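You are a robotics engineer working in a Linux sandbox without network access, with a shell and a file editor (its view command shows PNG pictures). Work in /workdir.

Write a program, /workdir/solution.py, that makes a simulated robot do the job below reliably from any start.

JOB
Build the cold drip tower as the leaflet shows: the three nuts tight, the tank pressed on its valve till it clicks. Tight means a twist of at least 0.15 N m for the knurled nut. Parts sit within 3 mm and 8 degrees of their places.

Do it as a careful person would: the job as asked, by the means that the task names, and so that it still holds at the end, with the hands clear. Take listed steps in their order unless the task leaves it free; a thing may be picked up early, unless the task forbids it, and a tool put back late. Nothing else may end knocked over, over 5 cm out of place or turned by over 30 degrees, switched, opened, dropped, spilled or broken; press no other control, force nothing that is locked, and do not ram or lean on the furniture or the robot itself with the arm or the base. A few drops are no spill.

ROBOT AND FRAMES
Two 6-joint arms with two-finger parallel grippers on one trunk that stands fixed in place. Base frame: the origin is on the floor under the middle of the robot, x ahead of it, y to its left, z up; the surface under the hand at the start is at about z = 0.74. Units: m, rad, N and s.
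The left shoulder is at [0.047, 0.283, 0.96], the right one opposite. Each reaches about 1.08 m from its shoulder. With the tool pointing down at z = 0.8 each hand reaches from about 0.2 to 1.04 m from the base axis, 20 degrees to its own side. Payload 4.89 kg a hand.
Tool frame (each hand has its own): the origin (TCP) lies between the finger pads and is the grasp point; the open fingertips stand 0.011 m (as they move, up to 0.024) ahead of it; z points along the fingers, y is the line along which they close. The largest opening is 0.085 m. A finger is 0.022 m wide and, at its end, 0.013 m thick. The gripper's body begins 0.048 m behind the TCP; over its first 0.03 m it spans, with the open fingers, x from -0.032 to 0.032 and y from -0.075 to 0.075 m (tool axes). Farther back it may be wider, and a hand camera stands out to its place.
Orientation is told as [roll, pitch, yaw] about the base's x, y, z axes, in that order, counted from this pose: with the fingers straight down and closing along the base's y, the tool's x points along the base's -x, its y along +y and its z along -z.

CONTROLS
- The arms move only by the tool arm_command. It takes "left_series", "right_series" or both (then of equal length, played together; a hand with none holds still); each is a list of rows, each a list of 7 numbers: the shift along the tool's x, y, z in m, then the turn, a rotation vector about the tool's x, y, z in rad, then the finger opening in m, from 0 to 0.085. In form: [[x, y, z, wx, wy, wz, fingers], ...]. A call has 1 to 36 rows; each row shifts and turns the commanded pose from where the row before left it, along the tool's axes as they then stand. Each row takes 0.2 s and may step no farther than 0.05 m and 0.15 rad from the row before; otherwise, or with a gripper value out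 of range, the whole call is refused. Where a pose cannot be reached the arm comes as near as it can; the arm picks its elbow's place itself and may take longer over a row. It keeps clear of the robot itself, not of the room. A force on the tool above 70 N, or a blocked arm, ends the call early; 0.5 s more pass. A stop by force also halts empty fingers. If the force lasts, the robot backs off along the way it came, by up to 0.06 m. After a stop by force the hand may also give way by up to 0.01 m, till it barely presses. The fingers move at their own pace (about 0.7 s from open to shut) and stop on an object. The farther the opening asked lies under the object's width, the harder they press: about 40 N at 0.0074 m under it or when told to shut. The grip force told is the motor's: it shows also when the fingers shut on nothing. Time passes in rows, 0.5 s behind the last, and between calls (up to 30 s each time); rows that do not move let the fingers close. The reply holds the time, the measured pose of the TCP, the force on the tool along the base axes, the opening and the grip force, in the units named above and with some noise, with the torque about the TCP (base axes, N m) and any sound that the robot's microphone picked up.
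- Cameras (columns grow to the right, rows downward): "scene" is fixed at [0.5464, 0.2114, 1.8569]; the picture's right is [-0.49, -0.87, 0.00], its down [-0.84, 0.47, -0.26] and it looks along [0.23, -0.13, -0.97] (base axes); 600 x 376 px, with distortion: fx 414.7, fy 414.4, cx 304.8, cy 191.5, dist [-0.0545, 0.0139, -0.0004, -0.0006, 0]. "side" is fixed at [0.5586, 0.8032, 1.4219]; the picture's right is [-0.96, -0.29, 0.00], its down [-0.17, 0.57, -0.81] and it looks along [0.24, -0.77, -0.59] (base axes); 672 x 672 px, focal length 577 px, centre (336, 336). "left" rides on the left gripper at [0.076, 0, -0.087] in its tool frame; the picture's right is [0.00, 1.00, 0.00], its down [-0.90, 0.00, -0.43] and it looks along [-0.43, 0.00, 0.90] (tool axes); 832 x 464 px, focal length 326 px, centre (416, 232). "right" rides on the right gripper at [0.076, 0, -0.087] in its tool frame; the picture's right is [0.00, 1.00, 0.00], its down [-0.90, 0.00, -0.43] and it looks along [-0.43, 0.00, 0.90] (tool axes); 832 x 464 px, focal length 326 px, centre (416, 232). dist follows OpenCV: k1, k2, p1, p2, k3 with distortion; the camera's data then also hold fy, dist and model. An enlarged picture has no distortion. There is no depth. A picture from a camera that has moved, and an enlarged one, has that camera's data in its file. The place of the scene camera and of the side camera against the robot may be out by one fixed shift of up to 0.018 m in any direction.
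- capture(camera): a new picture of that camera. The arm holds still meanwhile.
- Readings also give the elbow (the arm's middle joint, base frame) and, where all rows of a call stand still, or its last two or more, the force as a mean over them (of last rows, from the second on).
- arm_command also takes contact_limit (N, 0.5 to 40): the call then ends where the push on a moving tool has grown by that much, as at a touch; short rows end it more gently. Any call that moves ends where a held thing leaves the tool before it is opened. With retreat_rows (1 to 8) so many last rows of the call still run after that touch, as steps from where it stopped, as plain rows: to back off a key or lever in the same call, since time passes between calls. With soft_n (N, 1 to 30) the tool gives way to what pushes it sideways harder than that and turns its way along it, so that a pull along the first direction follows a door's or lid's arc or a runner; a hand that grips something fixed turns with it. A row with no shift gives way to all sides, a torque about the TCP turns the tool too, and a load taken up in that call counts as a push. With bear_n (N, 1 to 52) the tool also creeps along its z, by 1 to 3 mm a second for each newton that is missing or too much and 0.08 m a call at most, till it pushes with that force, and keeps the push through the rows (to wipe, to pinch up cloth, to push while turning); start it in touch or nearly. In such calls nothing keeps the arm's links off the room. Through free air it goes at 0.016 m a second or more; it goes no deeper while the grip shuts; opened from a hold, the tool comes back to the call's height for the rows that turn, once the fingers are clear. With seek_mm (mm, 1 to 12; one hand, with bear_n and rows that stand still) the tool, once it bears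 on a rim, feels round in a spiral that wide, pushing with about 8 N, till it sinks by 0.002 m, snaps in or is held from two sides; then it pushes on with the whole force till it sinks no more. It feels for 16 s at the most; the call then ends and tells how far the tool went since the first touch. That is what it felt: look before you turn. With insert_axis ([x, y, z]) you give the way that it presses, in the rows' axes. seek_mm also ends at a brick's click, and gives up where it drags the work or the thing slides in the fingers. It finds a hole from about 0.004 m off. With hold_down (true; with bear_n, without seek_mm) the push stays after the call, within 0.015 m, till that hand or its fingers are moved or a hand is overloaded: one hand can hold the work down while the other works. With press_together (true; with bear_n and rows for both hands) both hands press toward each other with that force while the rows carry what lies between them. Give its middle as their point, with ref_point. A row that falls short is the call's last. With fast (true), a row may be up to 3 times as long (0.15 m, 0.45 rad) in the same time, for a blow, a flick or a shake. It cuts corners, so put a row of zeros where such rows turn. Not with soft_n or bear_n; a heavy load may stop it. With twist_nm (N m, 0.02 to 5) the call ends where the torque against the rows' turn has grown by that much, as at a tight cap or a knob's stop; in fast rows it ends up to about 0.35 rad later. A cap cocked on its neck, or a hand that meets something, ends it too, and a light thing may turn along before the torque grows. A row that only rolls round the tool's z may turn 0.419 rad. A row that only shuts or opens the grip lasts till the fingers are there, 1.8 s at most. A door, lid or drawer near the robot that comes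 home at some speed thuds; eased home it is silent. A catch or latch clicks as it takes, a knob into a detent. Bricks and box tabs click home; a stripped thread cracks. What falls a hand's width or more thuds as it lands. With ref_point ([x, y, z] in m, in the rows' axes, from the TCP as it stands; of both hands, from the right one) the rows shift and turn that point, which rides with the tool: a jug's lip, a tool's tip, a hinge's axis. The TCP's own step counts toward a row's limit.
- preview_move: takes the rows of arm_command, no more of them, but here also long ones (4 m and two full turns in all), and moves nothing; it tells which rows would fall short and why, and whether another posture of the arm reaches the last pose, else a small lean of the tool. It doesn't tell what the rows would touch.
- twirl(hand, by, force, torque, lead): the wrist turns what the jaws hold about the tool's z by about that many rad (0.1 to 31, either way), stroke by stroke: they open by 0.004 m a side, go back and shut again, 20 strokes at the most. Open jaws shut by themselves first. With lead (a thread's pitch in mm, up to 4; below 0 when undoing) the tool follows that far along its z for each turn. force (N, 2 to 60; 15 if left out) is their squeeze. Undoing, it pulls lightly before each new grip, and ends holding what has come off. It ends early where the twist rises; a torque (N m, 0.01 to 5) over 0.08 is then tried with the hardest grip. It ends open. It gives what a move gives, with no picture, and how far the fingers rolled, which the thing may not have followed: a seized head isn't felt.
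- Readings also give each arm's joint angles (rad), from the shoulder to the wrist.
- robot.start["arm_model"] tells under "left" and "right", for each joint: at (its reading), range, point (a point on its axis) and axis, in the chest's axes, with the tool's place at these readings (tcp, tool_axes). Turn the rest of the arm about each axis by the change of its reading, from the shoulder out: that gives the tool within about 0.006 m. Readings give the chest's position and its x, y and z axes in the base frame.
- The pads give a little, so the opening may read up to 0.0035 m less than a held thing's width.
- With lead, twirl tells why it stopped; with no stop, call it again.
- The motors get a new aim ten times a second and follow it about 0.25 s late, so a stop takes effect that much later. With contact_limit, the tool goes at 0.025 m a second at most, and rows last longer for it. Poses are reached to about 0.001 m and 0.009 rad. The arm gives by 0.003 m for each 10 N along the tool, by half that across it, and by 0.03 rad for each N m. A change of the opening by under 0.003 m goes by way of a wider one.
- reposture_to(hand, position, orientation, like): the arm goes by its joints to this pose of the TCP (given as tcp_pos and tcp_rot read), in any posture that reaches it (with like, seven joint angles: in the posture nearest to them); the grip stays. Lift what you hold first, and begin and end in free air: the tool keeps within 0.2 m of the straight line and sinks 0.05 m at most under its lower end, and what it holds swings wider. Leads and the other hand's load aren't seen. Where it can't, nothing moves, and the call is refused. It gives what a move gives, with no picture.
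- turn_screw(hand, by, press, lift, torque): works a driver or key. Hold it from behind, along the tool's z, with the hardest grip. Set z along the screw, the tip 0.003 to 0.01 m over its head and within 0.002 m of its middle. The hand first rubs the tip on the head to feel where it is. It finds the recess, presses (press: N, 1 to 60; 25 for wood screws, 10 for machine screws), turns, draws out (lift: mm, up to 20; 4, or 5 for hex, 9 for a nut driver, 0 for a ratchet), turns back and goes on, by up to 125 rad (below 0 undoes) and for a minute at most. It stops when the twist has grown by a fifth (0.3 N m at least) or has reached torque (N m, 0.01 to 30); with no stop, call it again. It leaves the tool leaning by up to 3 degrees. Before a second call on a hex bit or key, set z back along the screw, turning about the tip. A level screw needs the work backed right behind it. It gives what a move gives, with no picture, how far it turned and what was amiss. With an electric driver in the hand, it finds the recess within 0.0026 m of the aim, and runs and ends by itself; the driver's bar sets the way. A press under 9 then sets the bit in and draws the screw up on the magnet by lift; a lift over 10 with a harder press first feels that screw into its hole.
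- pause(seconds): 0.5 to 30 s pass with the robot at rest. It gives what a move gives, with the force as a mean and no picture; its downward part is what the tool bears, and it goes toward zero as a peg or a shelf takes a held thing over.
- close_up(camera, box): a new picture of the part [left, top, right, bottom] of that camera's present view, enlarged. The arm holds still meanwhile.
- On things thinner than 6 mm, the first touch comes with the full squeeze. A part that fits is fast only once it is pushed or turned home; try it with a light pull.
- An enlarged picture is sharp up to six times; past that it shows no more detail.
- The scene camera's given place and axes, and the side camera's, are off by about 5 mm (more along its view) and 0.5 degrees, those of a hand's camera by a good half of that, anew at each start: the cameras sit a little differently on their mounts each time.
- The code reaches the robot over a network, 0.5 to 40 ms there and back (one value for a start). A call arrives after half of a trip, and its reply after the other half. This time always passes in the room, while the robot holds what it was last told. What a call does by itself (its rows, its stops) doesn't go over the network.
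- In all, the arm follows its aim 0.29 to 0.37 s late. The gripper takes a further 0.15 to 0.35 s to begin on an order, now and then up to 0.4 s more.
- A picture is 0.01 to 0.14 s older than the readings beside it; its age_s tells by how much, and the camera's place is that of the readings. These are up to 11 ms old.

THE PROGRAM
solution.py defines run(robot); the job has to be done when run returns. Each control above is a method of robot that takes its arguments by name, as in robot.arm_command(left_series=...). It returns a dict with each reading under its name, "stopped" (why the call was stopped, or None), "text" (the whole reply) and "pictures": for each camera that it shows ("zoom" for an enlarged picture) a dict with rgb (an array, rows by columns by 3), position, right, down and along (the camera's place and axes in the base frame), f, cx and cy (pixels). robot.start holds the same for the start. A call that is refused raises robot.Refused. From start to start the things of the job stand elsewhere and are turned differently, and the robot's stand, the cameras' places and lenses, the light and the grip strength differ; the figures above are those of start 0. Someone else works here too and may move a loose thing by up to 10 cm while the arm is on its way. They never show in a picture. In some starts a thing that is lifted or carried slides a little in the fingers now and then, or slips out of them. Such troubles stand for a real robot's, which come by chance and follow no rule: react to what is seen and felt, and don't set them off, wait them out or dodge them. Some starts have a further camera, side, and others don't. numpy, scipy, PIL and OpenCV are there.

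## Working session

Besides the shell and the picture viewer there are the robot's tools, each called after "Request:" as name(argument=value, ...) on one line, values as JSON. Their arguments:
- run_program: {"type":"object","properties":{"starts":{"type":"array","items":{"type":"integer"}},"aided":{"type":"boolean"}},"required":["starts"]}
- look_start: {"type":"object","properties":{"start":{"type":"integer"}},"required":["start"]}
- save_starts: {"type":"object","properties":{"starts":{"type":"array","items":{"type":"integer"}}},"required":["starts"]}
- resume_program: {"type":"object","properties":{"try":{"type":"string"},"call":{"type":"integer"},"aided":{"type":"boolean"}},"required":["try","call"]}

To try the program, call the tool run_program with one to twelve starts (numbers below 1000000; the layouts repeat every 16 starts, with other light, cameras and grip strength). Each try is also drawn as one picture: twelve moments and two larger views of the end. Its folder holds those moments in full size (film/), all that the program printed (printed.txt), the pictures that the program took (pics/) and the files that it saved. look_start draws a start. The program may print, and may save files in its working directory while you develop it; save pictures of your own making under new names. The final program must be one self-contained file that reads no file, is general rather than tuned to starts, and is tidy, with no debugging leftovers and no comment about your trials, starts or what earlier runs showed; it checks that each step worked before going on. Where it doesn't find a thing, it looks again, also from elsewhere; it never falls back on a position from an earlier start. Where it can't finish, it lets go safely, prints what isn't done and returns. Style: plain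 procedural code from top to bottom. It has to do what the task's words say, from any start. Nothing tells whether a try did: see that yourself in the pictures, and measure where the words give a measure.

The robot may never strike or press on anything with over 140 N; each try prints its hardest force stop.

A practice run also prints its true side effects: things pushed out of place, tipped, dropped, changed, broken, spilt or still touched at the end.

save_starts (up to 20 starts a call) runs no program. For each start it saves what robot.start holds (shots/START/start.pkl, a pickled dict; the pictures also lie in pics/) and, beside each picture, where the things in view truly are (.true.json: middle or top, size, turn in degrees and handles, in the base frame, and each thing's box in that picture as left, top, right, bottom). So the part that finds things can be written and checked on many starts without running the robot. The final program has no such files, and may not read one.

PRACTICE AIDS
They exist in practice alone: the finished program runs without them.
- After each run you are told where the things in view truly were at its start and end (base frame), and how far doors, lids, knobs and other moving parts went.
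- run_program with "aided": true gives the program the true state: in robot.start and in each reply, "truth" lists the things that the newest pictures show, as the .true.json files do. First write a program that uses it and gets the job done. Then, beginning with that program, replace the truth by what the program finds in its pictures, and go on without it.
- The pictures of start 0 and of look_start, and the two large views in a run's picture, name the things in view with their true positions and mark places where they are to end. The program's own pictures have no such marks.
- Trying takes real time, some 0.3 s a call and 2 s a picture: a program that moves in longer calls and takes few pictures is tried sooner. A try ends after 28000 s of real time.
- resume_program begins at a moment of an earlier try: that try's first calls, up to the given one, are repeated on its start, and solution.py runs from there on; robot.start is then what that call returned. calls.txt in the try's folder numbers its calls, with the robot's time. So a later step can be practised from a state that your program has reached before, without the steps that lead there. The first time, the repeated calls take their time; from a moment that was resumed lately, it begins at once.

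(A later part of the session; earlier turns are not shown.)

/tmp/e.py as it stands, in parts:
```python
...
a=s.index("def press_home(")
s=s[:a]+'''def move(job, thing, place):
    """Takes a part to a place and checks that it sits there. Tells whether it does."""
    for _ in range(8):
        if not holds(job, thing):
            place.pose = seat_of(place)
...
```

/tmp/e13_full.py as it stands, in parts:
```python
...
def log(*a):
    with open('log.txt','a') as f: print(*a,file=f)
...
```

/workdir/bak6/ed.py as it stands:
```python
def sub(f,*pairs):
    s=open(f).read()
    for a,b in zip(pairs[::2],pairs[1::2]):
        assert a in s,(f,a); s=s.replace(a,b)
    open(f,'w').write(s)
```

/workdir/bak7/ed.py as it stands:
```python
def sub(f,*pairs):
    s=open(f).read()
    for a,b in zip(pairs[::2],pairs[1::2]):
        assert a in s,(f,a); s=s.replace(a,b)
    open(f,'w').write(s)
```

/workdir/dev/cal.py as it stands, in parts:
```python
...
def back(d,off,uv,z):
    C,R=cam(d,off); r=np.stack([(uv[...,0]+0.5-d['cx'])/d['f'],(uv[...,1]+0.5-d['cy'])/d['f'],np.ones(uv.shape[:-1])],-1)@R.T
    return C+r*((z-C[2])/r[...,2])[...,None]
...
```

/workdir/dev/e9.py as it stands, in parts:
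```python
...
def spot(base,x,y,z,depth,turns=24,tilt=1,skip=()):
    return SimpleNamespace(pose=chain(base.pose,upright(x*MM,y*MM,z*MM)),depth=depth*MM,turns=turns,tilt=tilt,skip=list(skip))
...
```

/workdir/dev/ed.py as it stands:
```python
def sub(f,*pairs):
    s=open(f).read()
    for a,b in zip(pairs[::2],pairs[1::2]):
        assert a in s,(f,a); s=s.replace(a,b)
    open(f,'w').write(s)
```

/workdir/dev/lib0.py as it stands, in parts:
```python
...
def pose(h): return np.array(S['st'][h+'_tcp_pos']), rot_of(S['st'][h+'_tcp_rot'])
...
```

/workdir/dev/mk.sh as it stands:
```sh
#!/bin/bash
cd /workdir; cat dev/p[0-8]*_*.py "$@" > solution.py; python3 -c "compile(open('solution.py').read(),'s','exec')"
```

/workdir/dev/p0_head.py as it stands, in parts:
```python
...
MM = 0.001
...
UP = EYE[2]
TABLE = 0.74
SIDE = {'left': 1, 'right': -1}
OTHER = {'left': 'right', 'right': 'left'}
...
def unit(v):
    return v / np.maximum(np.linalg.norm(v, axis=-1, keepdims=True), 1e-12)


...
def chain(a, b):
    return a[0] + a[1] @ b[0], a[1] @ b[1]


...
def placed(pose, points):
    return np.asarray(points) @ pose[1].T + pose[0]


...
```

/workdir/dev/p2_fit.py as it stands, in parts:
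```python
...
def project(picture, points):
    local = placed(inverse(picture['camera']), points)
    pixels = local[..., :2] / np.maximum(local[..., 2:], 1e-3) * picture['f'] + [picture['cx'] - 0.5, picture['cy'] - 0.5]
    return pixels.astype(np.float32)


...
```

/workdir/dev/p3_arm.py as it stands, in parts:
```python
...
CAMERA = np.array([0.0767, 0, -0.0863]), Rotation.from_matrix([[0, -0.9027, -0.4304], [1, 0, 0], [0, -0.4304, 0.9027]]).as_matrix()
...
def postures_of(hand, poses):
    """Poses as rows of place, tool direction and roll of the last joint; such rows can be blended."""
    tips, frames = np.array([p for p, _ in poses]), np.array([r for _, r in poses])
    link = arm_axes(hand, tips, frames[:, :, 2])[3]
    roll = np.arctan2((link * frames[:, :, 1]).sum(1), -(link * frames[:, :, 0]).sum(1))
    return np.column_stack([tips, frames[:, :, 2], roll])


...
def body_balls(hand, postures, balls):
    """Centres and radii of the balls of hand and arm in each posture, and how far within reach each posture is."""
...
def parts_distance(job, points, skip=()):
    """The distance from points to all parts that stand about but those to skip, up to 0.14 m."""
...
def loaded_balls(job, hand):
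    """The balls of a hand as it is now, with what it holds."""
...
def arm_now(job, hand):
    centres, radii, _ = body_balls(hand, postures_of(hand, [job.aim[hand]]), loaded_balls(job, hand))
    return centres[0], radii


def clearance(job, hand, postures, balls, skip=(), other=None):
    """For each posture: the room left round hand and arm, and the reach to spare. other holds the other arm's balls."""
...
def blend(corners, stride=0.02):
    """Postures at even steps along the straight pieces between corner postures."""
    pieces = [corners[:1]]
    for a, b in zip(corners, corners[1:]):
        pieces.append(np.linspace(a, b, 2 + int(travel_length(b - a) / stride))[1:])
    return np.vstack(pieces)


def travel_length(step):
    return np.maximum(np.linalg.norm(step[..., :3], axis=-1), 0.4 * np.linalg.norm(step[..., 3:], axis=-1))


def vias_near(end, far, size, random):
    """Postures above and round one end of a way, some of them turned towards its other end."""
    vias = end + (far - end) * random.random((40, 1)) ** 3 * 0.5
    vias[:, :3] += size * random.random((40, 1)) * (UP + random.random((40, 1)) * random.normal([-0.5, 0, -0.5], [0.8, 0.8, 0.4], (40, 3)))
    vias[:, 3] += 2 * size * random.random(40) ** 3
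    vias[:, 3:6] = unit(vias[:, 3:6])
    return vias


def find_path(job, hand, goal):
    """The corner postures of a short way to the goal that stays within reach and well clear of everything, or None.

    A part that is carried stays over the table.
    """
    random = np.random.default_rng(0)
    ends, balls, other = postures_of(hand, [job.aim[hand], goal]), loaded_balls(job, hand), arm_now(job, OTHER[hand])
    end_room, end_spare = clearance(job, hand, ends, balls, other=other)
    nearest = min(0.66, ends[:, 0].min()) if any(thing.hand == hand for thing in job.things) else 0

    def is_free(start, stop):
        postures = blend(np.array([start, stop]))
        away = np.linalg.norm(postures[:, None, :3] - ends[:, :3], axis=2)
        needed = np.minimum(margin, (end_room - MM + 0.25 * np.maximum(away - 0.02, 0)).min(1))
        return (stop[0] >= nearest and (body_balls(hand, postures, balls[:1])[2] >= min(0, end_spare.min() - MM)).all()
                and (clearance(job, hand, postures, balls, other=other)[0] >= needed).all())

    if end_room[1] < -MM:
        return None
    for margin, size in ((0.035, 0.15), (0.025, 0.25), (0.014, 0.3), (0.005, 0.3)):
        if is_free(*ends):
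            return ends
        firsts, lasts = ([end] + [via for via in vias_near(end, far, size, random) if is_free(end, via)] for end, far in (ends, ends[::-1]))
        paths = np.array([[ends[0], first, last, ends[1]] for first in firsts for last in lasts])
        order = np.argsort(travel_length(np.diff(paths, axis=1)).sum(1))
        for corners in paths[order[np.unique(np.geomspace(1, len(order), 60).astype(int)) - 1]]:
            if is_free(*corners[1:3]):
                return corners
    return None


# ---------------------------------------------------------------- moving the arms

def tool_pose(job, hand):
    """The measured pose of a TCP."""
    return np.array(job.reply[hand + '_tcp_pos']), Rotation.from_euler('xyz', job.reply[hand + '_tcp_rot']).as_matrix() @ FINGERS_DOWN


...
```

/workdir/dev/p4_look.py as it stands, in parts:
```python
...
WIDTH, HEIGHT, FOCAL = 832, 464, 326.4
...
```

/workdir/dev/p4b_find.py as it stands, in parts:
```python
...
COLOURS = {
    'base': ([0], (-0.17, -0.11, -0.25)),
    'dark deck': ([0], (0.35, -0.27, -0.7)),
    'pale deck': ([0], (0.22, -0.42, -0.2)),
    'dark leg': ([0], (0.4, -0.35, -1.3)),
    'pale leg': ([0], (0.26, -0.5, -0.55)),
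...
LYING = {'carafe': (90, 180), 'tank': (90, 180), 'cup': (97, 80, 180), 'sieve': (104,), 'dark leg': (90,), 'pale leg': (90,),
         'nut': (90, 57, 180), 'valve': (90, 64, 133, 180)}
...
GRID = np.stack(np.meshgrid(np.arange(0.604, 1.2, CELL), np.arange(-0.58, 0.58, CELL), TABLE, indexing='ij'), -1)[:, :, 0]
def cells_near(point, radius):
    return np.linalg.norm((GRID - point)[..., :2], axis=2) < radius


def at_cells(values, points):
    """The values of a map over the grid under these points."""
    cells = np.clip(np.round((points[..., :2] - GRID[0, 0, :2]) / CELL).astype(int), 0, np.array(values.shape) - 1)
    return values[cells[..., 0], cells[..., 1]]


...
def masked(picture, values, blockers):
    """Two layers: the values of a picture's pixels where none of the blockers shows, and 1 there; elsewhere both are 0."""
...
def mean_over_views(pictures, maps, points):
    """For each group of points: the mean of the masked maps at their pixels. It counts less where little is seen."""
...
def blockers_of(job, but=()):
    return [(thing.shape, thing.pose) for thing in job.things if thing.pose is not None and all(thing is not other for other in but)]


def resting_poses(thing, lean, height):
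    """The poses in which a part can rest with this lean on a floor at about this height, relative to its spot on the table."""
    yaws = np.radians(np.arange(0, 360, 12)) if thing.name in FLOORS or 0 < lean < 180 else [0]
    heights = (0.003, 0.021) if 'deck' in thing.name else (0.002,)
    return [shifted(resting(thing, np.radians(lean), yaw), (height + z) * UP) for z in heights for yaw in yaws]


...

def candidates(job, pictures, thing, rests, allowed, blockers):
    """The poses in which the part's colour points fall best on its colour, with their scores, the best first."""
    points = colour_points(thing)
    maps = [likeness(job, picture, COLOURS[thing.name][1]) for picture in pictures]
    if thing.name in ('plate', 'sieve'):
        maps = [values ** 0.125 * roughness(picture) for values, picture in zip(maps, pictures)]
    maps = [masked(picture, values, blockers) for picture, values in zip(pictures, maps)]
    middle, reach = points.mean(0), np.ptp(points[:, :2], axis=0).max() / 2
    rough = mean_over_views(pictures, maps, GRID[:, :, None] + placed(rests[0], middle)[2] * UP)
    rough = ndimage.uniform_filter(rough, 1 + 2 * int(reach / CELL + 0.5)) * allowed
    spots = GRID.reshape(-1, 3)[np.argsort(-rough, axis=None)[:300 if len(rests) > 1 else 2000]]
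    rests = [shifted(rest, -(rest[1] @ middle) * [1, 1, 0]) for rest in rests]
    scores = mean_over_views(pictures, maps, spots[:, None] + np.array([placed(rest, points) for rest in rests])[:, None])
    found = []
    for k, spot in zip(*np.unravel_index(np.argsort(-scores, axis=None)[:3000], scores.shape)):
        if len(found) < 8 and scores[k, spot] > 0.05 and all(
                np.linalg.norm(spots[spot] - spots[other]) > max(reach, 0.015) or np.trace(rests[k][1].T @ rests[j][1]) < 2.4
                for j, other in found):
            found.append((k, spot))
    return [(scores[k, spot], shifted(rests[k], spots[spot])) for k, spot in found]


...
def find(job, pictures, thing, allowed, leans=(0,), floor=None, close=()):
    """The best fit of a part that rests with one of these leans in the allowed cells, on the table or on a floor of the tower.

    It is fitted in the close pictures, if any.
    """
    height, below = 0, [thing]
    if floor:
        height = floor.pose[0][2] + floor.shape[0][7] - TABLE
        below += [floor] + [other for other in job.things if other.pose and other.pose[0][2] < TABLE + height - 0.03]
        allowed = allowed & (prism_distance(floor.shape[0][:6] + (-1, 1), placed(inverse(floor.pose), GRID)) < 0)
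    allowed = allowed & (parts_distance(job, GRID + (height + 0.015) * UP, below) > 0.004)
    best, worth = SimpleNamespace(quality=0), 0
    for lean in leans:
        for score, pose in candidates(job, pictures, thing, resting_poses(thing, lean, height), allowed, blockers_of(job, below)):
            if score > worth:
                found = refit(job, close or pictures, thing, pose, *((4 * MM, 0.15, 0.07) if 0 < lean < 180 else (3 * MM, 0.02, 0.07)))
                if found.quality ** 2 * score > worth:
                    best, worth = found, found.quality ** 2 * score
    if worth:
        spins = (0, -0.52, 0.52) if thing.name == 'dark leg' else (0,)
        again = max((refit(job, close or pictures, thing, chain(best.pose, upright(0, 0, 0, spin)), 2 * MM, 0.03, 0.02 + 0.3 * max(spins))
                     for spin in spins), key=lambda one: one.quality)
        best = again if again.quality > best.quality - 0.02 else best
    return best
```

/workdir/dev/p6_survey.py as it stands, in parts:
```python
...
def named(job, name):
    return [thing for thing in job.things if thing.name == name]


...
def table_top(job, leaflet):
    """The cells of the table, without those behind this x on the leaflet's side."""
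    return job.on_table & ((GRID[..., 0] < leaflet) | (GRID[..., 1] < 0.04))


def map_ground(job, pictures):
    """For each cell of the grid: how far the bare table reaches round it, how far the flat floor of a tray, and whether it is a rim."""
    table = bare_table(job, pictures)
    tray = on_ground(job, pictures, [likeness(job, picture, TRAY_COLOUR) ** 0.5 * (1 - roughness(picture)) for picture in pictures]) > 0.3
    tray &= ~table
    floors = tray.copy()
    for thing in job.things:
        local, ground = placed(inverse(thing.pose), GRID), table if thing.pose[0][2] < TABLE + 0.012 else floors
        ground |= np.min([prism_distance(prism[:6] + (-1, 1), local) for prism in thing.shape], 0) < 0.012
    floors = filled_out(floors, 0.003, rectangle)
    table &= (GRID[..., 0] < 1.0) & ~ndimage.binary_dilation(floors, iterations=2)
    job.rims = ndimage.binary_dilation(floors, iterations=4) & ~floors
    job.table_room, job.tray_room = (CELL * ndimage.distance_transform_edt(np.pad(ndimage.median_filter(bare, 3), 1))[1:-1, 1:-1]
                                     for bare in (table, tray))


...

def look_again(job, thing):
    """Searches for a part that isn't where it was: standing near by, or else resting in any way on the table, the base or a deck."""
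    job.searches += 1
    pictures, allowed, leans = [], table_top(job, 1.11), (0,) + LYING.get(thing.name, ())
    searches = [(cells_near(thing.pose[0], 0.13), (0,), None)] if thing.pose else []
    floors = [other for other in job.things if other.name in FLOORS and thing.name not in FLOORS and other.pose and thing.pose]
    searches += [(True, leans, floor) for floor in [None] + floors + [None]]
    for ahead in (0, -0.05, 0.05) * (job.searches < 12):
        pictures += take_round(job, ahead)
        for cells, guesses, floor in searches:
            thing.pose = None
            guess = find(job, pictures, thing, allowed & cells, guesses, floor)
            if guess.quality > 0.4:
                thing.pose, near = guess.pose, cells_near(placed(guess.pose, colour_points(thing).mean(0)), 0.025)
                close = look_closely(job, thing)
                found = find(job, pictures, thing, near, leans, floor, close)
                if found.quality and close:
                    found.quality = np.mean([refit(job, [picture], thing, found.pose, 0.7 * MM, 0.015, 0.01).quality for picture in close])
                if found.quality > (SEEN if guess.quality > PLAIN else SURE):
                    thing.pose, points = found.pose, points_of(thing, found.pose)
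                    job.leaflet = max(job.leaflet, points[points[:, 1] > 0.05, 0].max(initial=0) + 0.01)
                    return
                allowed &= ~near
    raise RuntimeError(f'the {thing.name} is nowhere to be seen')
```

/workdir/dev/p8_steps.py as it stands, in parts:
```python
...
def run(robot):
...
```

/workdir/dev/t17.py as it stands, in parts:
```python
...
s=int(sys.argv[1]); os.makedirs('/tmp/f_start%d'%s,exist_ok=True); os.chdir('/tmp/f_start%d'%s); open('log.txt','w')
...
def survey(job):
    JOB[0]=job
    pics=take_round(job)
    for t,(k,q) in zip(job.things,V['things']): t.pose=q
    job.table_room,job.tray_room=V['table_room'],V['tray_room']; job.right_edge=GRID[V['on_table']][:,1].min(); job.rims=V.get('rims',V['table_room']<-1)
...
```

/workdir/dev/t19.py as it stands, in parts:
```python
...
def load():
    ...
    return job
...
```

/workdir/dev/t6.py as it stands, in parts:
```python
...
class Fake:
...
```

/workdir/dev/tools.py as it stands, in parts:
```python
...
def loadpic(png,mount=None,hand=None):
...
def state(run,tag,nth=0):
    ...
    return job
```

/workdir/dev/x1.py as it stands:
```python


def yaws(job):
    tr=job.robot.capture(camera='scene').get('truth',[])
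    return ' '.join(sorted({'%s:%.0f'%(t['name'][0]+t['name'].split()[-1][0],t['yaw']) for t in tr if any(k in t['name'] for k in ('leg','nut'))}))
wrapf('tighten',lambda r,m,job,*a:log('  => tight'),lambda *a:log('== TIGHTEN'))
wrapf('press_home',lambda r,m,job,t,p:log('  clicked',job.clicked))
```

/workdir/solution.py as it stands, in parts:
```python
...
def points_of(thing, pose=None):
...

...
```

View /workdir/pics/m1.png

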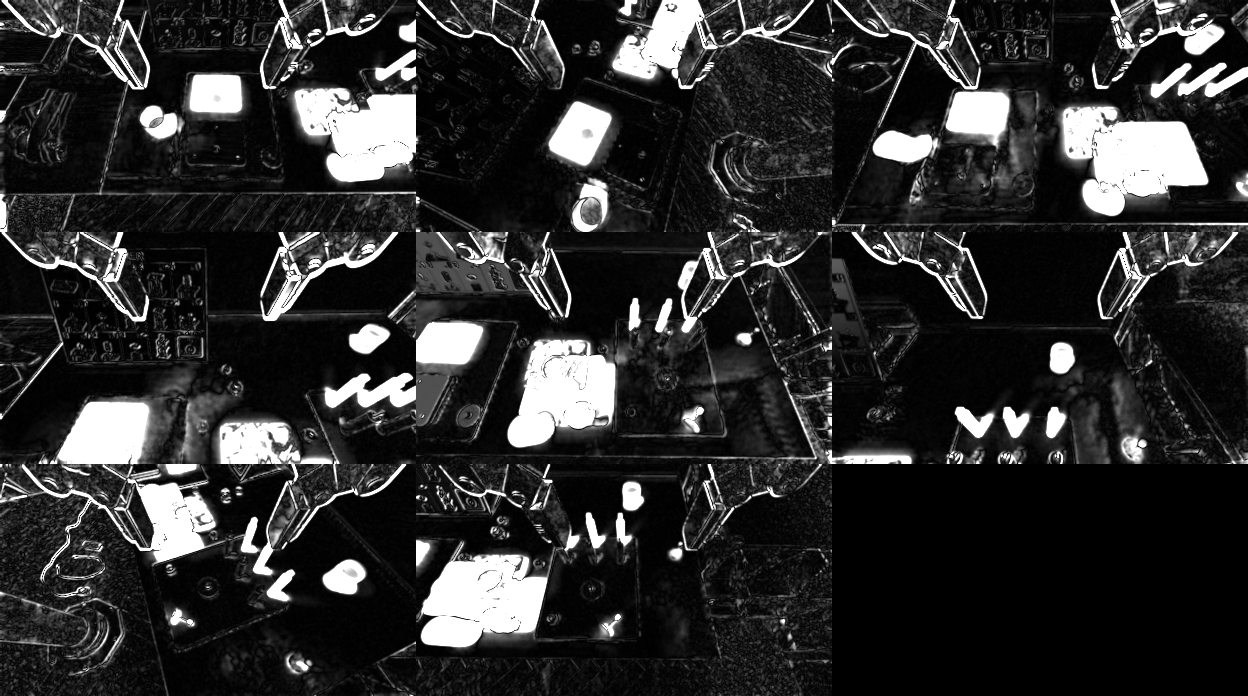

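```bash
cd /workdir; cat dev/t17.py; cat dev/x3.py; sed -n 60,72p runs/037_start253/calls.txt
```

```text
# dry run with the survey replaced by stored poses and all fits succeeding
import sys,os,json,glob,pickle
s=int(sys.argv[1]); os.makedirs('/tmp/f_start%d'%s,exist_ok=True); os.chdir('/tmp/f_start%d'%s); open('log.txt','w')
src=open('/workdir/dev/t6.py').read().split('for v in')[0]; exec(src)
V=pickle.load(open(sys.argv[2],'rb')) if len(sys.argv)>2 else None
def survey(job):
    JOB[0]=job
    pics=take_round(job)
    for t,(k,q) in zip(job.things,V['things']): t.pose=q
    job.table_room,job.tray_room=V['table_room'],V['tray_room']; job.right_edge=GRID[V['on_table']][:,1].min(); job.rims=V.get('rims',V['table_room']<-1)
def fit(pictures,shape,pose,*a,**k): return SimpleNamespace(pose=pose,quality=0.9,marks=[])
_ac=Fake.arm_command
def ac(s,**k):
    job=JOB[0]
    for h in SIDE:
        rows=k.get(h+'_series')
        if rows and 'contact_limit' in k and STOP[0] is not None: k[h+'_series']=[list(np.array(STOP[0])/36)+[0,0,0,rows[0][6]]]*36
    r=_ac(s,**k)
    for h in SIDE:
        if k.get(h+'_series') and WID[0] and WID[0][0]==h and r[h+'_finger_gap']<WID[0][1]: r[h+'_finger_gap']=WID[0][1]-0.002
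    return r
STOP=[None];WID=[None];Fake.arm_command=ac
_pu=pick_up
def pick_up(job,thing,hand,o): WID[0]=(hand,o.width); return _pu(job,thing,hand,o)
def lower(job,thing,place): straight(job,thing.hand,shifted(job.aim[thing.hand],-UP*(thing.pose[0][2]-seat_of(place)[0][2]))); return 0
_lg=let_go
def let_go(job,thing,h): WID[0]=None; _lg(job,thing,h)
Fake.twirl=lambda s,**k: dict(s.now,text='twist')
run(Fake()); os.system("grep -v 'meas[0-9]\\|lower\\|=> True' log.txt | cut -c1-110")


# stress test of the recovery: the fingers are opened on purpose in mid carry
RNG=np.random.default_rng(START)
DROPS={'nut':[0,1,1],'valve':[1]} if START%2 else {'carafe':[1],'nut':[0,0,1]}
SEENP=[]
_follow=follow
ARMED=[None]
def follow(job,hand,poses,rest=0,**k):
    if ARMED[0] is not None and ARMED[0].hand==hand and len(poses)>5 and not k:
        thing=ARMED[0]; ARMED[0]=None
        n=max(2,int(len(poses)*RNG.uniform(0.25,0.9))); gap=job.gap[hand]
        _follow(job,hand,poses[:n]); log('  DROP',thing.name,ps(thing.pose))
        grip(job,hand,thing.width+0.012); grip(job,hand,gap); holds(job,thing)
        return 'dropped'
    return _follow(job,hand,poses,rest,**k)
def _arm(job,thing,place):
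    if place.supports and not any(t is thing for t in SEENP):
        SEENP.append(thing); l=DROPS.get(thing.name,[])
        if l and l.pop(0): ARMED[0]=thing
wrapf('bring_over',lambda r,m,*a:ARMED.__setitem__(0,None),_arm)
60 144.6 s arm_command
61 145.7 s arm_command
62 146.8 s arm_command
63 148.3 s arm_command
64 150.2 s arm_command
65 152.9 s arm_command
66 160.3 s arm_command
67 163.8 s arm_command
68 163.8 s capture
69 167.2 s arm_command
70 167.2 s capture
71 171.1 s arm_command
72 171.2 s capture
```

```bash
cd /workdir; cat > dev/t43.py <<'E'
# carrying paths: height of the load's foot and its distance from the front edge
import sys,os,json,glob,pickle
runs=sys.argv[1:]; sys.argv=['x','950']
exec(open('/workdir/dev/t17.py').read().split('run(Fake())')[0])
def dump_state(*a): pass
def measure(*a): return True
def look(job,hand,*a,**k): return dict(camera=chain(tool_pose(job,hand),CAMERA))
def refit(job,p,t,pose,*a): return SimpleNamespace(pose=pose,quality=0.9,marks=[])
def second_view(job,hand,*a): return [hand]
def tighten(*a): pass
def press_home(*a): pass
TR=[]
_f=follow
def follow(job,hand,poses,rest=0,**k):
    poses=list(poses)
    for t in job.things:
        if t.hand==hand and 'contact_limit' not in k:
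            TR.extend((chain(p,t.grasp)[0]) for p in poses)
    return _f(job,hand,poses,rest,**k)
_m=move
def move(job,thing,place):
    TR.clear(); a=thing.pose[0].copy(); r=_m(job,thing,place); P=np.array(TR); b=thing.pose[0]
    if len(P): ST.append((thing.name,P[:,2].max()-max(a[2],b[2]),P[:,0].min(),min(a[0],b[0]),len(P),np.mean(P[:,2])-TABLE))
    if thing.name in SHOW and len(P): print(thing.name,r,' '.join('%.0f,%.0f,%.0f'%tuple((p-[0,0,TABLE])*1000) for p in P[::2]))
    return r
ST=[]; SHOW=os.environ.get('SHOW','').split(',')
import io,contextlib
_print=print
def print(*a):
    if not str(a[0]).startswith('The '): _print(*a)
for r_ in sorted(sum([glob.glob('/workdir/runs/%s*'%n) for n in runs],[])):
    V=pickle.load(open(r_+'/survey.pkl','rb')); WID[0]=None; print(os.path.basename(r_)); run(Fake())
for n in COLOURS:
    A=np.array([s[1:] for s in ST if s[0]==n])
    if len(A): print('%-10s n%3d overshoot %3.0f max %3.0f  mean height %3.0f  toward edge max %3.0f  rows %.0f'%(n,len(A),A[:,0].mean()*1000,A[:,0].max()*1000,A[:,4].mean()*1000,(A[:,2]-A[:,1]).max()*1000,A[:,3].mean()))
E
SHOW=base,sieve,nut,tank,carafe python3 dev/t43.py 037_start253 037_start252 037_start254
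```

```text
037_start252Traceback (most recent call last):
  File "<string>", line 1741, in run
  File "<string>", line 1671, in run
  File "<string>", line 1637, in build
  File "<string>", line 1699, in g
  File "<string>", line 1718, in <lambda>
  File "<string>", line 1681, in log
TypeError: print() got an unexpected keyword argument 'file'

During handling of the above exception, another exception occurred:

Traceback (most recent call last):
  File "/workdir/dev/t43.py", line 32, in <module>
    V=pickle.load(open(r_+'/survey.pkl','rb')); WID[0]=None; print(os.path.basename(r_)); run(Fake())
                                                                                          ~~~^^^^^^^^
  File "<string>", line 1753, in run
  File "<string>", line 1742, in run
  File "<string>", line 1681, in log
TypeError: print() got an unexpected keyword argument 'file'
```

```bash
cd /workdir; sed -i 's/^def print(\*a):/def print(*a,**k):/; s/: _print(\*a)/: _print(*a,**k)/' dev/t43.py; SHOW=base,sieve,nut,tank,carafe python3 dev/t43.py 037_start253 037_start252 037_start254 | cut -c1-420
```

```text
037_start252
tank True 654,30,4 654,30,13 654,30,22 654,30,31 662,53,45 677,98,66 692,143,87 707,194,95 721,251,88 736,308,81 750,365,75 764,423,68 778,480,61 760,488,19
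base True 795,15,5 795,15,14 795,15,23 795,15,32 774,10,39 743,-21,26 712,-52,14 712,-52,0
carafe True 1116,-379,5 1116,-379,14 1116,-379,23 1116,-379,32 1117,-377,64 1117,-375,120 1118,-372,175 1071,-335,175 1023,-298,175 976,-261,175 929,-224,175 882,-187,175 835,-151,175 788,-115,175 741,-79,176 694,-43,176 679,-30,149 695,-41,94 712,-52,40
sieve True 898,-517,6 898,-517,15 898,-517,24 898,-517,32 887,-497,50 866,-457,77 845,-417,103 824,-377,130 806,-323,144 788,-270,159 770,-216,173 752,-162,187 734,-108,202 718,-67,197 712,-52,158 712,-52,126
nut True 857,-100,4 857,-100,13 857,-100,21 857,-100,30 856,-106,59 854,-117,107 852,-128,155 849,-139,204 842,-133,219 834,-127,234 827,-120,249 819,-114,263 811,-107,278 804,-100,293 796,-93,308 789,-86,323 781,-79,338 776,-72,332 773,-65,305 771,-59,278 768,-52,251
nut True 876,130,4 876,130,13 876,130,22 876,130,31 854,137,49 811,152,76 769,167,103 726,182,131 716,172,163 739,137,200 761,102,238 784,67,275 738,34,263 692,0,251
nut True 1028,65,4 1028,65,13 1028,65,22 1028,65,31 1019,84,54 1001,123,92 983,161,130 965,200,168 934,154,191 904,108,213 874,62,236 844,17,258 814,-29,281 777,-62,284 735,-83,267 692,-104,251
tank True 760,488,9 760,488,18 760,488,27 760,488,36 755,462,53 745,411,79 744,362,111 744,312,143 743,262,175 742,213,207 742,163,240 741,114,272 740,64,304 729,18,286 718,-29,269 712,-52,237
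037_start253
base True 693,15,5 693,15,13 693,15,22 693,15,31 693,15,35 692,14,40 691,13,44 690,12,48 690,10,52 689,9,57 688,8,61 687,7,65 686,5,69 686,4,74 685,3,78 684,2,82 683,1,86 683,-1,91 682,-2,95 681,-3,99 680,-4,103 679,-5,108 679,-7,112 678,-8,116 682,-11,75 686,-14,34 688,-16,0
carafe True 928,-502,5 928,-502,14 928,-502,23 928,-502,32 906,-494,47 863,-477,69 820,-459,92 777,-442,116 776,-388,120 775,-333,125 774,-279,129 772,-224,134 771,-170,139 747,-126,111 724,-82,82 700,-38,54 688,-16,20
sieve True 660,-449,6 660,-449,15 660,-449,24 660,-449,32 661,-433,59 664,-399,103 666,-365,148 668,-332,192 671,-288,212 675,-234,207 680,-179,202 684,-125,197 688,-71,192 688,-16,186 688,-16,142 688,-16,110
nut True 845,-66,3 845,-66,12 845,-66,21 845,-66,29 843,-73,62 840,-86,119 837,-98,176 831,-100,210 823,-91,222 815,-82,233 807,-72,245 800,-63,257 792,-54,268 784,-44,280 776,-35,292 769,-30,283 762,-26,274 755,-22,265 748,-18,255 744,-16,232
nut True 803,140,3 803,140,12 803,140,21 803,140,29 804,159,52 805,195,89 806,232,126 794,230,157 767,188,182 740,147,207 714,105,232 687,64,257 661,22,281 668,36,251
nut True 898,34,3 898,34,12 898,34,21 898,34,30 894,30,60 886,20,112 877,10,164 869,-0,216 849,-11,249 817,-22,264 784,-33,278 752,-44,293 720,-56,308 688,-67,322 675,-68,275 668,-68,232
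tank True 693,-311,10 693,-311,19 693,-311,27 693,-311,36 695,-298,63 698,-274,109 700,-243,151 698,-204,191 697,-166,230 696,-127,270 694,-85,282 690,-39,267 688,-16,237
037_start254
base True 799,29,5 799,29,14 799,29,23 799,29,32 780,36,25 760,44,-0
carafe True 673,-62,5 673,-62,14 673,-62,22 673,-62,31 678,-56,49 694,-26,65 717,24,69 760,44,40
sieve True 620,-337,6 620,-337,15 620,-337,24 620,-337,33 624,-316,46 633,-275,65 653,-225,88 673,-176,111 692,-126,134 712,-77,157 732,-27,180 751,21,189 760,44,158 760,44,126
nut True 634,37,4 634,37,13 634,37,22 634,37,30 635,21,55 638,-13,97 640,-47,138 643,-81,180 648,-74,215 657,-27,245 667,21,275 676,68,305 685,116,335 729,92,307 772,68,279 816,44,251
nut True 745,155,5 745,155,14 745,155,23 745,155,31 751,168,47 762,194,69 773,220,90 784,246,112 795,271,135 794,266,157 783,231,181 771,195,204 759,160,228 747,124,251 741,104,260 740,99,254 740,96,232
nut True 616,206,4 616,206,13 616,206,21 616,206,30 618,196,56 620,175,100 623,154,144 637,117,178 650,79,212 664,42,246 702,17,248 740,-8,251
tank True 896,-482,4 896,-482,13 896,-482,22 896,-482,31 888,-461,45 874,-419,65 862,-375,91 854,-330,124 845,-285,156 836,-240,189 828,-194,221 820,-149,254 811,-104,286 798,-56,294 779,-6,277 760,44,260
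base       n  3 overshoot  63 max 116  mean height  34  toward edge max  10  rows 26
dark deck  n  3 overshoot  72 max  73  mean height 111  toward edge max   0  rows 25
pale deck  n  3 overshoot 122 max 185  mean height 183  toward edge max   0  rows 31
dark leg   n  9 overshoot 113 max 207  mean height  76  toward edge max  49  rows 26
pale leg   n  9 overshoot  73 max 160  mean height 102  toward edge max   0  rows 24
cup        n  4 overshoot 112 max 191  mean height  91  toward edge max   0  rows 24
carafe     n  3 overshoot 108 max 156  mean height  79  toward edge max  41  rows 29
tank       n  4 overshoot  70 max  93  mean height 126  toward edge max   0  rows 29
lid        n  3 overshoot  53 max  64  mean height 179  toward edge max   9  rows 28
valve      n  3 overshoot  73 max  95  mean height 143  toward edge max   0  rows 29
nut        n  9 overshoot  63 max 113  mean height 161  toward edge max   7  rows 32
plate      n  3 overshoot  83 max 172  mean height 122  toward edge max   4  rows 25
sieve      n  3 overshoot  95 max 104  mean height 113  toward edge max   0  rows 30
```

```bash
cd /workdir; for r in 032_start222 034_start224; do echo $r; grep -A8 -B3 "left the tool'*$\|left the tool" runs/$r/log.txt | tail -14 | cut -c1-170; tail -1 runs/$r/printed.txt; done; for r in 035_start232 035_start233 035_start235 035_start236 035_start237 035_start238 035_start239; do echo $r; grep -A3 "DROP" runs/$r/log.txt | grep "DROP\|look_again\|END" | sed 's/ [a-z][0-9]\+\b//g' | cut -c1-110; done
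```

```text
032_start222
  77   hover True n79 n90 d [0.9 1.5 0.0] l19.4 
  87   pick True left tilt 5 w24  gap 0.0223 26.8
  92   meas1 True H99 moved [-2.3 -1.1 1.8] seat moved [0.0 0.0 0.0] off [-3.9 -1.4 16.5] y0.0 l3.4 
  99   lower [0.4 0.4 1.5] from [0.1 0.4 2.6] F [-0.7, 0.1, 2.8] stop
 107   meas2 True n78 moved [1.2 1.2 1.8] seat moved [0.0 0.0 0.0] off [1.2 1.2 1.8] y0.0 l1.0 
 107   => True nut [725.2 489.2 746.8] y104.7 l1.0 seat [1.2 1.2 1.8]
 107   STATE 46 base
--
 780 == MOVE nut [634.7 37.8 739.9] y-0.0 l1.1 to [828.0 80.0 971.6] y179.8 l0.0
 789   hover True n90 n85 d [-1.2 -0.1 0.0] l0.0 TRUE[0.6 -0.6 0.1] y-97 l0
 802   pick True left tilt 15 w24  gap 0.0222 26.5
 805     ! left ['heard: thud, thud', 'stopped in row 9 (left hand): the held thing left the tool; the commanded pose is now the measured one']
 805     ! travel failed left [823.1 81.3 1018.2] stopped in row 9 (left hand): the held thing left the tool; the commanded pose is now the measured one
1036 END cpu 159
Stopped: the nut is nowhere to be seen. Not in place: tank, lid, valve, nut, nut, nut
034_start224
  29 == MOVE nut [701.6 61.2 739.5] y0.0 l1.9 to [748.0 -196.0 745.0] y0.0 l0.0
  64   hover True n88 n92 d [1.1 -0.2 0.0] l0.0 
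  76   pick True right tilt 0 w24  gap 0.0232 28.3
  79     ! right ['stopped in row 9 (right hand): the held thing left the tool; the commanded pose is now the measured one']
  79     ! travel failed right [746.9 -195.8 784.3] stopped in row 9 (right hand): the held thing left the tool; the commanded pose is now the measured one
 318 END cpu 149
Stopped: the nut is nowhere to be seen. Not in place: base, dark deck, pale deck, dark leg, dark leg, dark leg, pale leg, pale leg, pale leg, cup, carafe, tank, lid, valve, nut, nut, nut, plate, sieve
035_start232
 200   DROP carafe [756.6 -54.2 867.3].8.6
 267   look_again carafe [765.5 -7.2 767.7].4.2
1347   DROP nut [641.4 210.8 946.8] y-9.3.5
035_start233
 974   DROP nut [653.5 61.9 859.4].3.7
035_start235
1284   DROP nut [720.1 248.0 931.5].4.4
1343   look_again nut [758.3 98.5 771.7] y-146.3.8
035_start236
 176   DROP carafe [877.5 -98.1 854.6].6.4
 353 END cpu 139
035_start237
 935   DROP nut [721.2 124.4 958.9].0.2
 976   look_again nut [726.1 84.8 756.1].0.0
1275   DROP nut [866.1 19.9 931.7].7.3
1318   look_again nut [904.5 29.8 750.6] y-36.1.8
035_start238
 103   DROP carafe [694.0 -26.8 804.6].1.6
 150   look_again carafe [655.0 -43.9 769.2].0.9
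1204   DROP nut [666.8 41.1 987.5] y-14.4.5
035_start239
```

```bash
cd /workdir; for d in runs/03[2-7]_*; do [ -f $d/log.txt ] && awk -v d=$(basename $d) '/== MOVE base/{on=1} /== MOVE/&&!/base/{on=0} on&&/ pick /{s=s" "substr($3,1,1) $6"/"$NF} on&&/left the tool/&&!/travel/{s=s" x"} END{if(s)print substr(d,10)%16":"s}' $d/log.txt; done | sort -t/ -k2 -n | tr '\n' ';'; echo; SHOW=none python3 dev/t43.py 037 036_start24[89] 036_start25[01] 2>&1 | tail -13
```

```text
2: x F0/0.0 x F0/0.0 x F0/0.1 x F0/0.0 T0/19.9 x T0/16.5 x T0/19.5;12: x F0/0.1 T0/41.0;5: x F0/0.1 T0/33.2;8: T0/17.9;8: T0/17.9;13: T0/18.2 x T0/21.5 x;5: T0/18.5;10: T40/18.9 x T40/18.4 x T40/18.2 x T25/20.2 x T0/18.6;12: T0/19.3;4: T0/19.3;5: T0/19.5;1: T0/20.5;7: T0/20.5;14: T0/20.6;2: T0/20.9;3: T0/22.6;2: T0/22.7;1: T0/23.7;0: T0/23.8;6: T0/23.8;3: T0/23.9;7: T0/24.5;1: T0/24.8;7: T0/25.0;4: T0/25.6;14: T0/26.8;8: T0/28.5;3: T0/28.9;11: T0/30.0;11: T0/30.0;6: T0/30.0;14: T0/30.6;12: T0/31.7;15: T0/31.8;5: T0/32.7;4: T0/32.8;9: T0/32.8 x;13: T0/32.9;9: T0/33.0;15: T0/33.1;4: T0/33.9 x T0/34.0;0: T0/34.0;3: T0/34.9;7: T0/36.1;13: T0/36.3;1: T0/37.8;6: T0/38.6;10: T40/39.3;10: T40/44.5 x T0/44.1;
base       n 16 overshoot  50 max 166  mean height  28  toward edge max  10  rows 24
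dark deck  n 16 overshoot  85 max 111  mean height 115  toward edge max   1  rows 25
pale deck  n 17 overshoot 126 max 188  mean height 175  toward edge max  38  rows 31
dark leg   n 48 overshoot 115 max 207  mean height  77  toward edge max  79  rows 27
pale leg   n 49 overshoot  70 max 180  mean height 102  toward edge max  82  rows 25
cup        n 17 overshoot  97 max 191  mean height  98  toward edge max   0  rows 26
carafe     n 16 overshoot 107 max 156  mean height  77  toward edge max  84  rows 29
tank       n 17 overshoot  86 max 154  mean height 155  toward edge max  24  rows 30
lid        n 17 overshoot  48 max  64  mean height 167  toward edge max  11  rows 28
valve      n 16 overshoot  94 max 164  mean height 148  toward edge max  48  rows 29
nut        n 51 overshoot  60 max 221  mean height 146  toward edge max 113  rows 28
plate      n 19 overshoot  54 max 172  mean height  99  toward edge max  30  rows 24
sieve      n 16 overshoot  97 max 118  mean height 109  toward edge max  26  rows 28
```

```bash
cd /workdir/dev; python3 - <<'E'
from ed import sub
s=open('p3_arm.py').read()
a=s.index('def vias_near'); b=s.index('# ---------------------------------------------------------------- moving the arms')
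new='''def vias_near(end, far, size, random):
    """Postures above and round one end of a way, some of them turned towards its other end."""
    vias = end + (far - end) * random.random((40, 1)) ** 3 * 0.5
    vias[:, :3] += size * random.random((40, 1)) * (UP + random.random((40, 1)) * random.normal([-0.5, 0, -0.5], [0.8, 0.8, 0.4], (40, 3)))
    vias[:, 3] += 2 * size * random.random(40) ** 3
    vias[:, 3:6] = unit(vias[:, 3:6])
    return vias


def vias_beside(end, far, random):
    """Postures all along a way and to its sides, a little higher than this end."""
    vias = end + (far - end) * random.random((60, 1))
    vias[:, :2] += random.normal([0.4, 0], 1, (60, 2)) * 0.13 * random.random((60, 1))
    vias[:, 2] = end[2] + 0.01 + 0.1 * random.random(60) ** 2
    vias[:, 3:6] = unit(vias[:, 3:6])
    return vias


def drop_risk(job, feet):
    """About how likely a part is lost if it slips out with its foot at these points: off the table, or far at its back."""
    x, y, z = np.moveaxis(feet, -1, 0)
    fall, to_edge = np.maximum(z - TABLE, 0), np.minimum(x - TABLE_FRONT, y - job.right_edge)
    return np.exp(-to_edge / (0.025 + 0.35 * fall)) + 0.6 * fall + np.exp((x - 1.08) / 0.06)


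def find_path(job, hand, goal):
    """The corner postures of a short way to the goal that stays within reach and well clear of everything, or None.

    A part is carried low and away from the table's edges.
    """
    random, load = np.random.default_rng(0), [thing for thing in job.things if thing.hand == hand]
    ends, balls, other = postures_of(hand, [job.aim[hand], goal]), loaded_balls(job, hand), arm_now(job, OTHER[hand])
    end_room, end_spare = clearance(job, hand, ends, balls, other=other)

    def is_free(start, stop):
        postures = blend(np.array([start, stop]))
        away = np.linalg.norm(postures[:, None, :3] - ends[:, :3], axis=2)
        needed = np.minimum(margin, (end_room - MM + 0.25 * np.maximum(away - 0.02, 0)).min(1))
        return ((body_balls(hand, postures, balls[:1])[2] >= min(0, end_spare.min() - MM)).all()
                and (clearance(job, hand, postures, balls, other=other)[0] >= needed).all())

    def free_vias(end, far):
        vias = list(vias_near(end, far, size, random)) + (list(vias_beside(end, far, random)) if load else [])
        return [end] + [via for via in vias if is_free(end, via)]

    if end_room[1] < -MM:
        return None
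    rounds = [(0.035, 0.15), (0.025, 0.25), (0.014, 0.3), (0.005, 0.3)]
    for margin, size in [(0.014, 0.08)] * any(thing.name == 'base' for thing in load) + rounds:
        if not load and is_free(*ends):
            return ends
        firsts, lasts = free_vias(*ends), free_vias(*ends[::-1])
        paths = np.array([[ends[0], first, last, ends[1]] for first in firsts for last in lasts])
        costs = travel_length(np.diff(paths, axis=1))
        for thing in load:
            feet = np.linspace(paths[:, :-1, :3], paths[:, 1:, :3], 8) - UP * (ends[0, 2] - points_of(thing)[:, 2].min())
            costs *= 0.1 + drop_risk(job, feet).mean(0)
        order = np.argsort(costs.sum(1))
        for corners in paths[order[np.unique(np.geomspace(1, len(order), 200 if load else 60).astype(int)) - 1]]:
            if is_free(*corners[1:3]):
                return corners
    return None


'''
open('p3_arm.py','w').write(s[:a]+new+s[b:])
sub('p0_head.py','TABLE = 0.74\n','TABLE, TABLE_FRONT = 0.74, 0.6\n')
E
cd /workdir; python3 - <<'E'
s=open('dev/t43.py').read()
s=s.replace("np.mean(P[:,2])-TABLE))","np.mean(P[:,2])-TABLE,risk(job,P[8:]).mean(),risk(job,P[8:]).sum()))")
s=s.replace("ST=[];","def risk(job,feet):\n    x,y,z=feet.T; fall=np.maximum(z-TABLE,0); e=np.minimum(x-0.6,y-job.right_edge)\n    return np.exp(-e/(0.025+0.35*fall))+0.6*fall+np.exp((x-1.08)/0.06)\nST=[];")
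s=s.replace("rows %.0f'%(","rows %.0f risk %.2f sum %.1f'%(").replace("A[:,3].mean()))","A[:,3].mean(),A[:,5].mean(),A[:,6].mean()))")
s+="print('cpu',time.process_time(),'base',sorted(int(s[1]*1000) for s in ST if s[0]=='base'))\n"
open('dev/t43.py','w').write(s)
E
cp solution.py /tmp/old_solution.py; head -3 dev/t6.py; SHOW=none python3 dev/t43.py 037 036_start24[89] 036_start25[01] 2>&1 | tail -14 > /tmp/old.txt &
sleep 5; cd /workdir; dev/mk.sh dev/dbg.py dev/x1.py; SHOW=none python3 dev/t43.py 037 036_start24[89] 036_start25[01] 2>&1 | tail -14 > /tmp/new.txt; wait; cat /tmp/old.txt /tmp/new.txt
```

```text
exec(open('/workdir/solution.py').read())
import json,glob
st=pickle.load(open('/workdir/shots/0/start.pkl','rb'))
Still running in the background as job /tmp/bash_jobs.1000/9c20799d8b76 (pid 5578).
```

```bash
cd /workdir/dev; python3 - <<'E'
from ed import sub
sub('p4b_find.py','''    maps = [masked(picture, values, blockers) for picture, values in zip(pictures, maps)]
    middle,''','''    maps = [masked(picture, values * picture.get('news', 1), blockers) for picture, values in zip(pictures, maps)]
    middle,''')
sub('p6_survey.py','''    map_ground(job, pictures)

''','''    map_ground(job, pictures)
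    job.first_round = pictures

''')
sub('p6_survey.py','''def look_again(job, thing):''','''def with_news(job, picture):
    """A wide picture with a map, from 0 to 1, of how much it differs from the one that the survey took from the same spot."""
    for first in job.first_round:
        if first['hand'] == picture['hand'] and np.linalg.norm(first['camera'][0] - picture['camera'][0]) < 0.012:
            corners = placed(picture['camera'], 0.2 * np.array([[-2, -1, 2], [2, -1, 2], [2, 1, 2], [-2, 1, 2]]))
            warp = cv2.getPerspectiveTransform(project(first, corners), project(picture, corners))
            before = cv2.warpPerspective(first['image'], warp, (WIDTH, HEIGHT), borderMode=cv2.BORDER_REPLICATE)
            change = cv2.GaussianBlur(np.log((picture['image'] + 10) / (before + 10)), (0, 0), 1.5)
            return dict(picture, news=np.clip(np.abs(change - np.median(change, (0, 1))).max(2) / 0.2, 0, 1) ** 2)
    return picture


def look_again(job, thing):''')
E
cat > t44.py <<'E'
# replay of searches with and without the change map
from tools import *
run,tag,nth,first=sys.argv[1],sys.argv[2],int(sys.argv[3]),int(sys.argv[4])
job=state(run,tag,nth)
allf=[f for f in sorted(glob.glob(f'/workdir/runs/{run}/pics/*.png'),key=lambda f:int(os.path.basename(f).split('_')[0])) if 'zoom' not in f and not os.path.basename(f).startswith('000')]
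ld=lambda f:loadpic(f,job.mount['left' if 'left' in f else 'right'])
job.first_round=[ld(f) for f in allf[:8]]; pics=[ld(f) for f in allf if int(os.path.basename(f).split('_')[0])>=first][:8]
pics=[with_news(job,p) for p in pics]
thing=[t for t in named(job,tag) if not t.built][0]; thing.pose=None
allowed=table_top(job,1.11)&(parts_distance(job,GRID+0.015*UP,[thing])>0.004)
for lean in (0,)+LYING[tag]:
    for score,pose in candidates(job,pics,thing,resting_poses(thing,lean,0),allowed,blockers_of(job,[thing]))[:5]:
        found=refit(job,pics,thing,pose,*((4*MM,0.15,0.07) if 0<lean<180 else (3*MM,0.02,0.07)))
        print(lean,'%.2f'%score,pose[0].round(3),'q %.2f'%found.quality,found.pose[0].round(3),found.pose[1][:,2].round(2))
E
python3 t44.py 037_start252 sieve 0 354
```

```text
0 0.65 [ 0.8   -0.064  0.742] q 0.57 [ 0.795 -0.058  0.744] [ 0. -0.  1.]
0 0.63 [0.8   0.004 0.742] q 0.54 [0.794 0.002 0.742] [0.01 0.01 1.  ]
0 0.63 [ 0.8   -0.088  0.742] q 0.57 [ 0.795 -0.085  0.737] [ 0.   -0.01  1.  ]
0 0.60 [0.792 0.024 0.742] q 0.36 [0.794 0.023 0.743] [0. 0. 1.]
0 0.59 [ 0.8   -0.048  0.742] q 0.58 [ 0.795 -0.046  0.743] [-0.   -0.01  1.  ]
104 0.76 [ 0.793 -0.066  0.761] q 0.54 [ 0.789 -0.067  0.766] [ 0.32 -0.87 -0.38]
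104 0.76 [ 0.793 -0.042  0.761] q 0.63 [ 0.79  -0.042  0.757] [ 0.24 -0.97 -0.1 ]
104 0.74 [ 0.793 -0.066  0.761] q 0.66 [ 0.788 -0.068  0.758] [ 0.3   0.95 -0.03]
104 0.73 [ 0.793 -0.13   0.761] q 0.64 [ 0.789 -0.135  0.762] [ 0.28  0.95 -0.17]
104 0.73 [ 0.793 -0.114  0.761] q 0.63 [ 0.785 -0.114  0.76 ] [ 0.34  0.94 -0.09]
```

```bash
cd /workdir/dev; python3 - <<'E'
from ed import sub
sub('p4b_find.py','''def candidates(job, pictures, thing, rests, allowed, blockers):
    """The poses in which the part's colour points fall best on its colour, with their scores, the best first."""
''','''def candidates(job, pictures, thing, rests, allowed, room, blockers):
    """The poses in which the part's colour points fall best on its colour, with their scores, the best first.

    room tells for each cell of the grid how far off the other parts are.
    """
''')
sub('p4b_find.py','''CELL + 0.5)) * allowed
''','''CELL + 0.5)) * allowed * (room > max(0.004, 0.5 * min(reach, 0.02)))
''')
sub('p4b_find.py','''    scores = mean_over_views(pictures, maps, spots[:, None] + np.array([placed(rest, points) for rest in rests])[:, None])
''','''    points = spots[:, None] + np.array([placed(rest, points) for rest in rests])[:, None]
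    scores = mean_over_views(pictures, maps, points) * (at_cells(room, points).min(-1) > -0.004)
''')
sub('p4b_find.py','''    allowed = allowed & (parts_distance(job, GRID + (height + 0.015) * UP, below) > 0.004)
''','''    room = parts_distance(job, GRID + (height + 0.011) * UP, below)
''')
sub('p4b_find.py','''resting_poses(thing, lean, height), allowed, blockers_of''','''resting_poses(thing, lean, height), allowed, room, blockers_of''')
sub('t44.py','''allowed=table_top(job,1.11)&(parts_distance(job,GRID+0.015*UP,[thing])>0.004)''','''allowed=table_top(job,1.11); room=parts_distance(job,GRID+0.011*UP,[thing])
if len(sys.argv)>5: allowed&=cells_near(np.array([float(sys.argv[5]),float(sys.argv[6]),0]),0.05)''')
sub('t44.py','allowed,blockers_of','allowed,room,blockers_of')
E
python3 t44.py 037_start252 sieve 0 354; python3 t44.py 037_start252 sieve 0 354 0.681 -0.327; cat /tmp/old.txt /tmp/new.txt
```

```text
0 0.61 [ 0.804 -0.064  0.742] q 0.52 [ 0.797 -0.065  0.739] [0.01 0.01 1.  ]
0 0.59 [ 0.804 -0.092  0.742] q 0.59 [ 0.794 -0.09   0.742] [ 0.01 -0.    1.  ]
0 0.58 [ 0.804 -0.044  0.742] q 0.55 [ 0.795 -0.044  0.739] [-0.  0.  1.]
0 0.53 [ 0.804 -0.02   0.742] q 0.47 [ 0.799 -0.019  0.739] [ 0.02 -0.02  1.  ]
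0 0.53 [0.792 0.028 0.742] q 0.33 [0.789 0.027 0.738] [-0. -0.  1.]
104 0.71 [ 0.661 -0.314  0.761] q 0.94 [ 0.663 -0.309  0.765] [ 0.71 -0.66 -0.25]
104 0.65 [ 0.802 -0.127  0.761] q 0.57 [ 0.803 -0.13   0.763] [ 0.02  0.95 -0.3 ]
104 0.64 [ 0.81  -0.037  0.761] q 0.44 [ 0.811 -0.038  0.769] [-0.22 -0.94 -0.24]
104 0.64 [ 0.806 -0.031  0.761] q 0.35 [ 0.812 -0.03   0.762] [-0.24  0.9  -0.36]
104 0.64 [ 0.806 -0.013  0.761] q 0.42 [ 0.803 -0.013  0.766] [ 0.01 -0.96 -0.29]
0 0.47 [ 0.664 -0.316  0.742] q 0.55 [ 0.658 -0.31   0.744] [ 0.   -0.01  1.  ]
0 0.37 [ 0.688 -0.344  0.742] q 0.28 [ 0.684 -0.345  0.745] [0.02 0.01 1.  ]
0 0.35 [ 0.672 -0.332  0.742] q 0.31 [ 0.668 -0.332  0.739] [0.02 0.02 1.  ]
0 0.33 [ 0.68  -0.316  0.742] q 0.45 [ 0.678 -0.321  0.742] [0.   0.01 1.  ]
0 0.26 [ 0.696 -0.328  0.742] q 0.24 [ 0.696 -0.323  0.743] [-0.03 -0.01  1.  ]
104 0.71 [ 0.661 -0.314  0.761] q 0.94 [ 0.663 -0.309  0.765] [ 0.71 -0.66 -0.25]
104 0.50 [ 0.695 -0.35   0.761] q 0.39 [ 0.7   -0.346  0.764] [-0.77  0.57 -0.3 ]
104 0.45 [ 0.704 -0.337  0.761] q 0.37 [ 0.706 -0.334  0.769] [-0.74  0.6  -0.29]
104 0.43 [ 0.72  -0.38   0.761] q 0.41 [ 0.726 -0.379  0.757] [-0.61  0.79 -0.09]
104 0.42 [ 0.681 -0.382  0.761] q 0.39 [ 0.673 -0.381  0.764] [ 0.48  0.83 -0.27]
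base       n 16 overshoot  50 max 166  mean height  28  toward edge max  10  rows 24 risk 0.04 sum 1.2
dark deck  n 16 overshoot  85 max 111  mean height 115  toward edge max   1  rows 25 risk 0.20 sum 3.4
pale deck  n 17 overshoot 126 max 188  mean height 175  toward edge max  38  rows 31 risk 0.40 sum 9.3
dark leg   n 48 overshoot 115 max 207  mean height  77  toward edge max  79  rows 27 risk 0.15 sum 3.1
pale leg   n 49 overshoot  70 max 180  mean height 102  toward edge max  82  rows 25 risk 0.20 sum 3.7
cup        n 17 overshoot  97 max 191  mean height  98  toward edge max   0  rows 26 risk 0.24 sum 4.3
carafe     n 16 overshoot 107 max 156  mean height  77  toward edge max  84  rows 29 risk 0.20 sum 4.9
tank       n 17 overshoot  86 max 154  mean height 155  toward edge max  24  rows 30 risk 0.38 sum 8.4
lid        n 17 overshoot  48 max  64  mean height 167  toward edge max  11  rows 28 risk 0.39 sum 8.1
valve      n 16 overshoot  94 max 164  mean height 148  toward edge max  48  rows 29 risk 0.37 sum 7.6
nut        n 51 overshoot  60 max 221  mean height 146  toward edge max 113  rows 28 risk 0.37 sum 7.6
plate      n 19 overshoot  54 max 172  mean height  99  toward edge max  30  rows 24 risk 0.27 sum 4.2
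sieve      n 16 overshoot  97 max 118  mean height 109  toward edge max  26  rows 28 risk 0.27 sum 5.3
cpu 375.645452547 base [34, 34, 34, 35, 35, 35, 35, 35, 35, 35, 36, 37, 44, 45, 115, 166]
```

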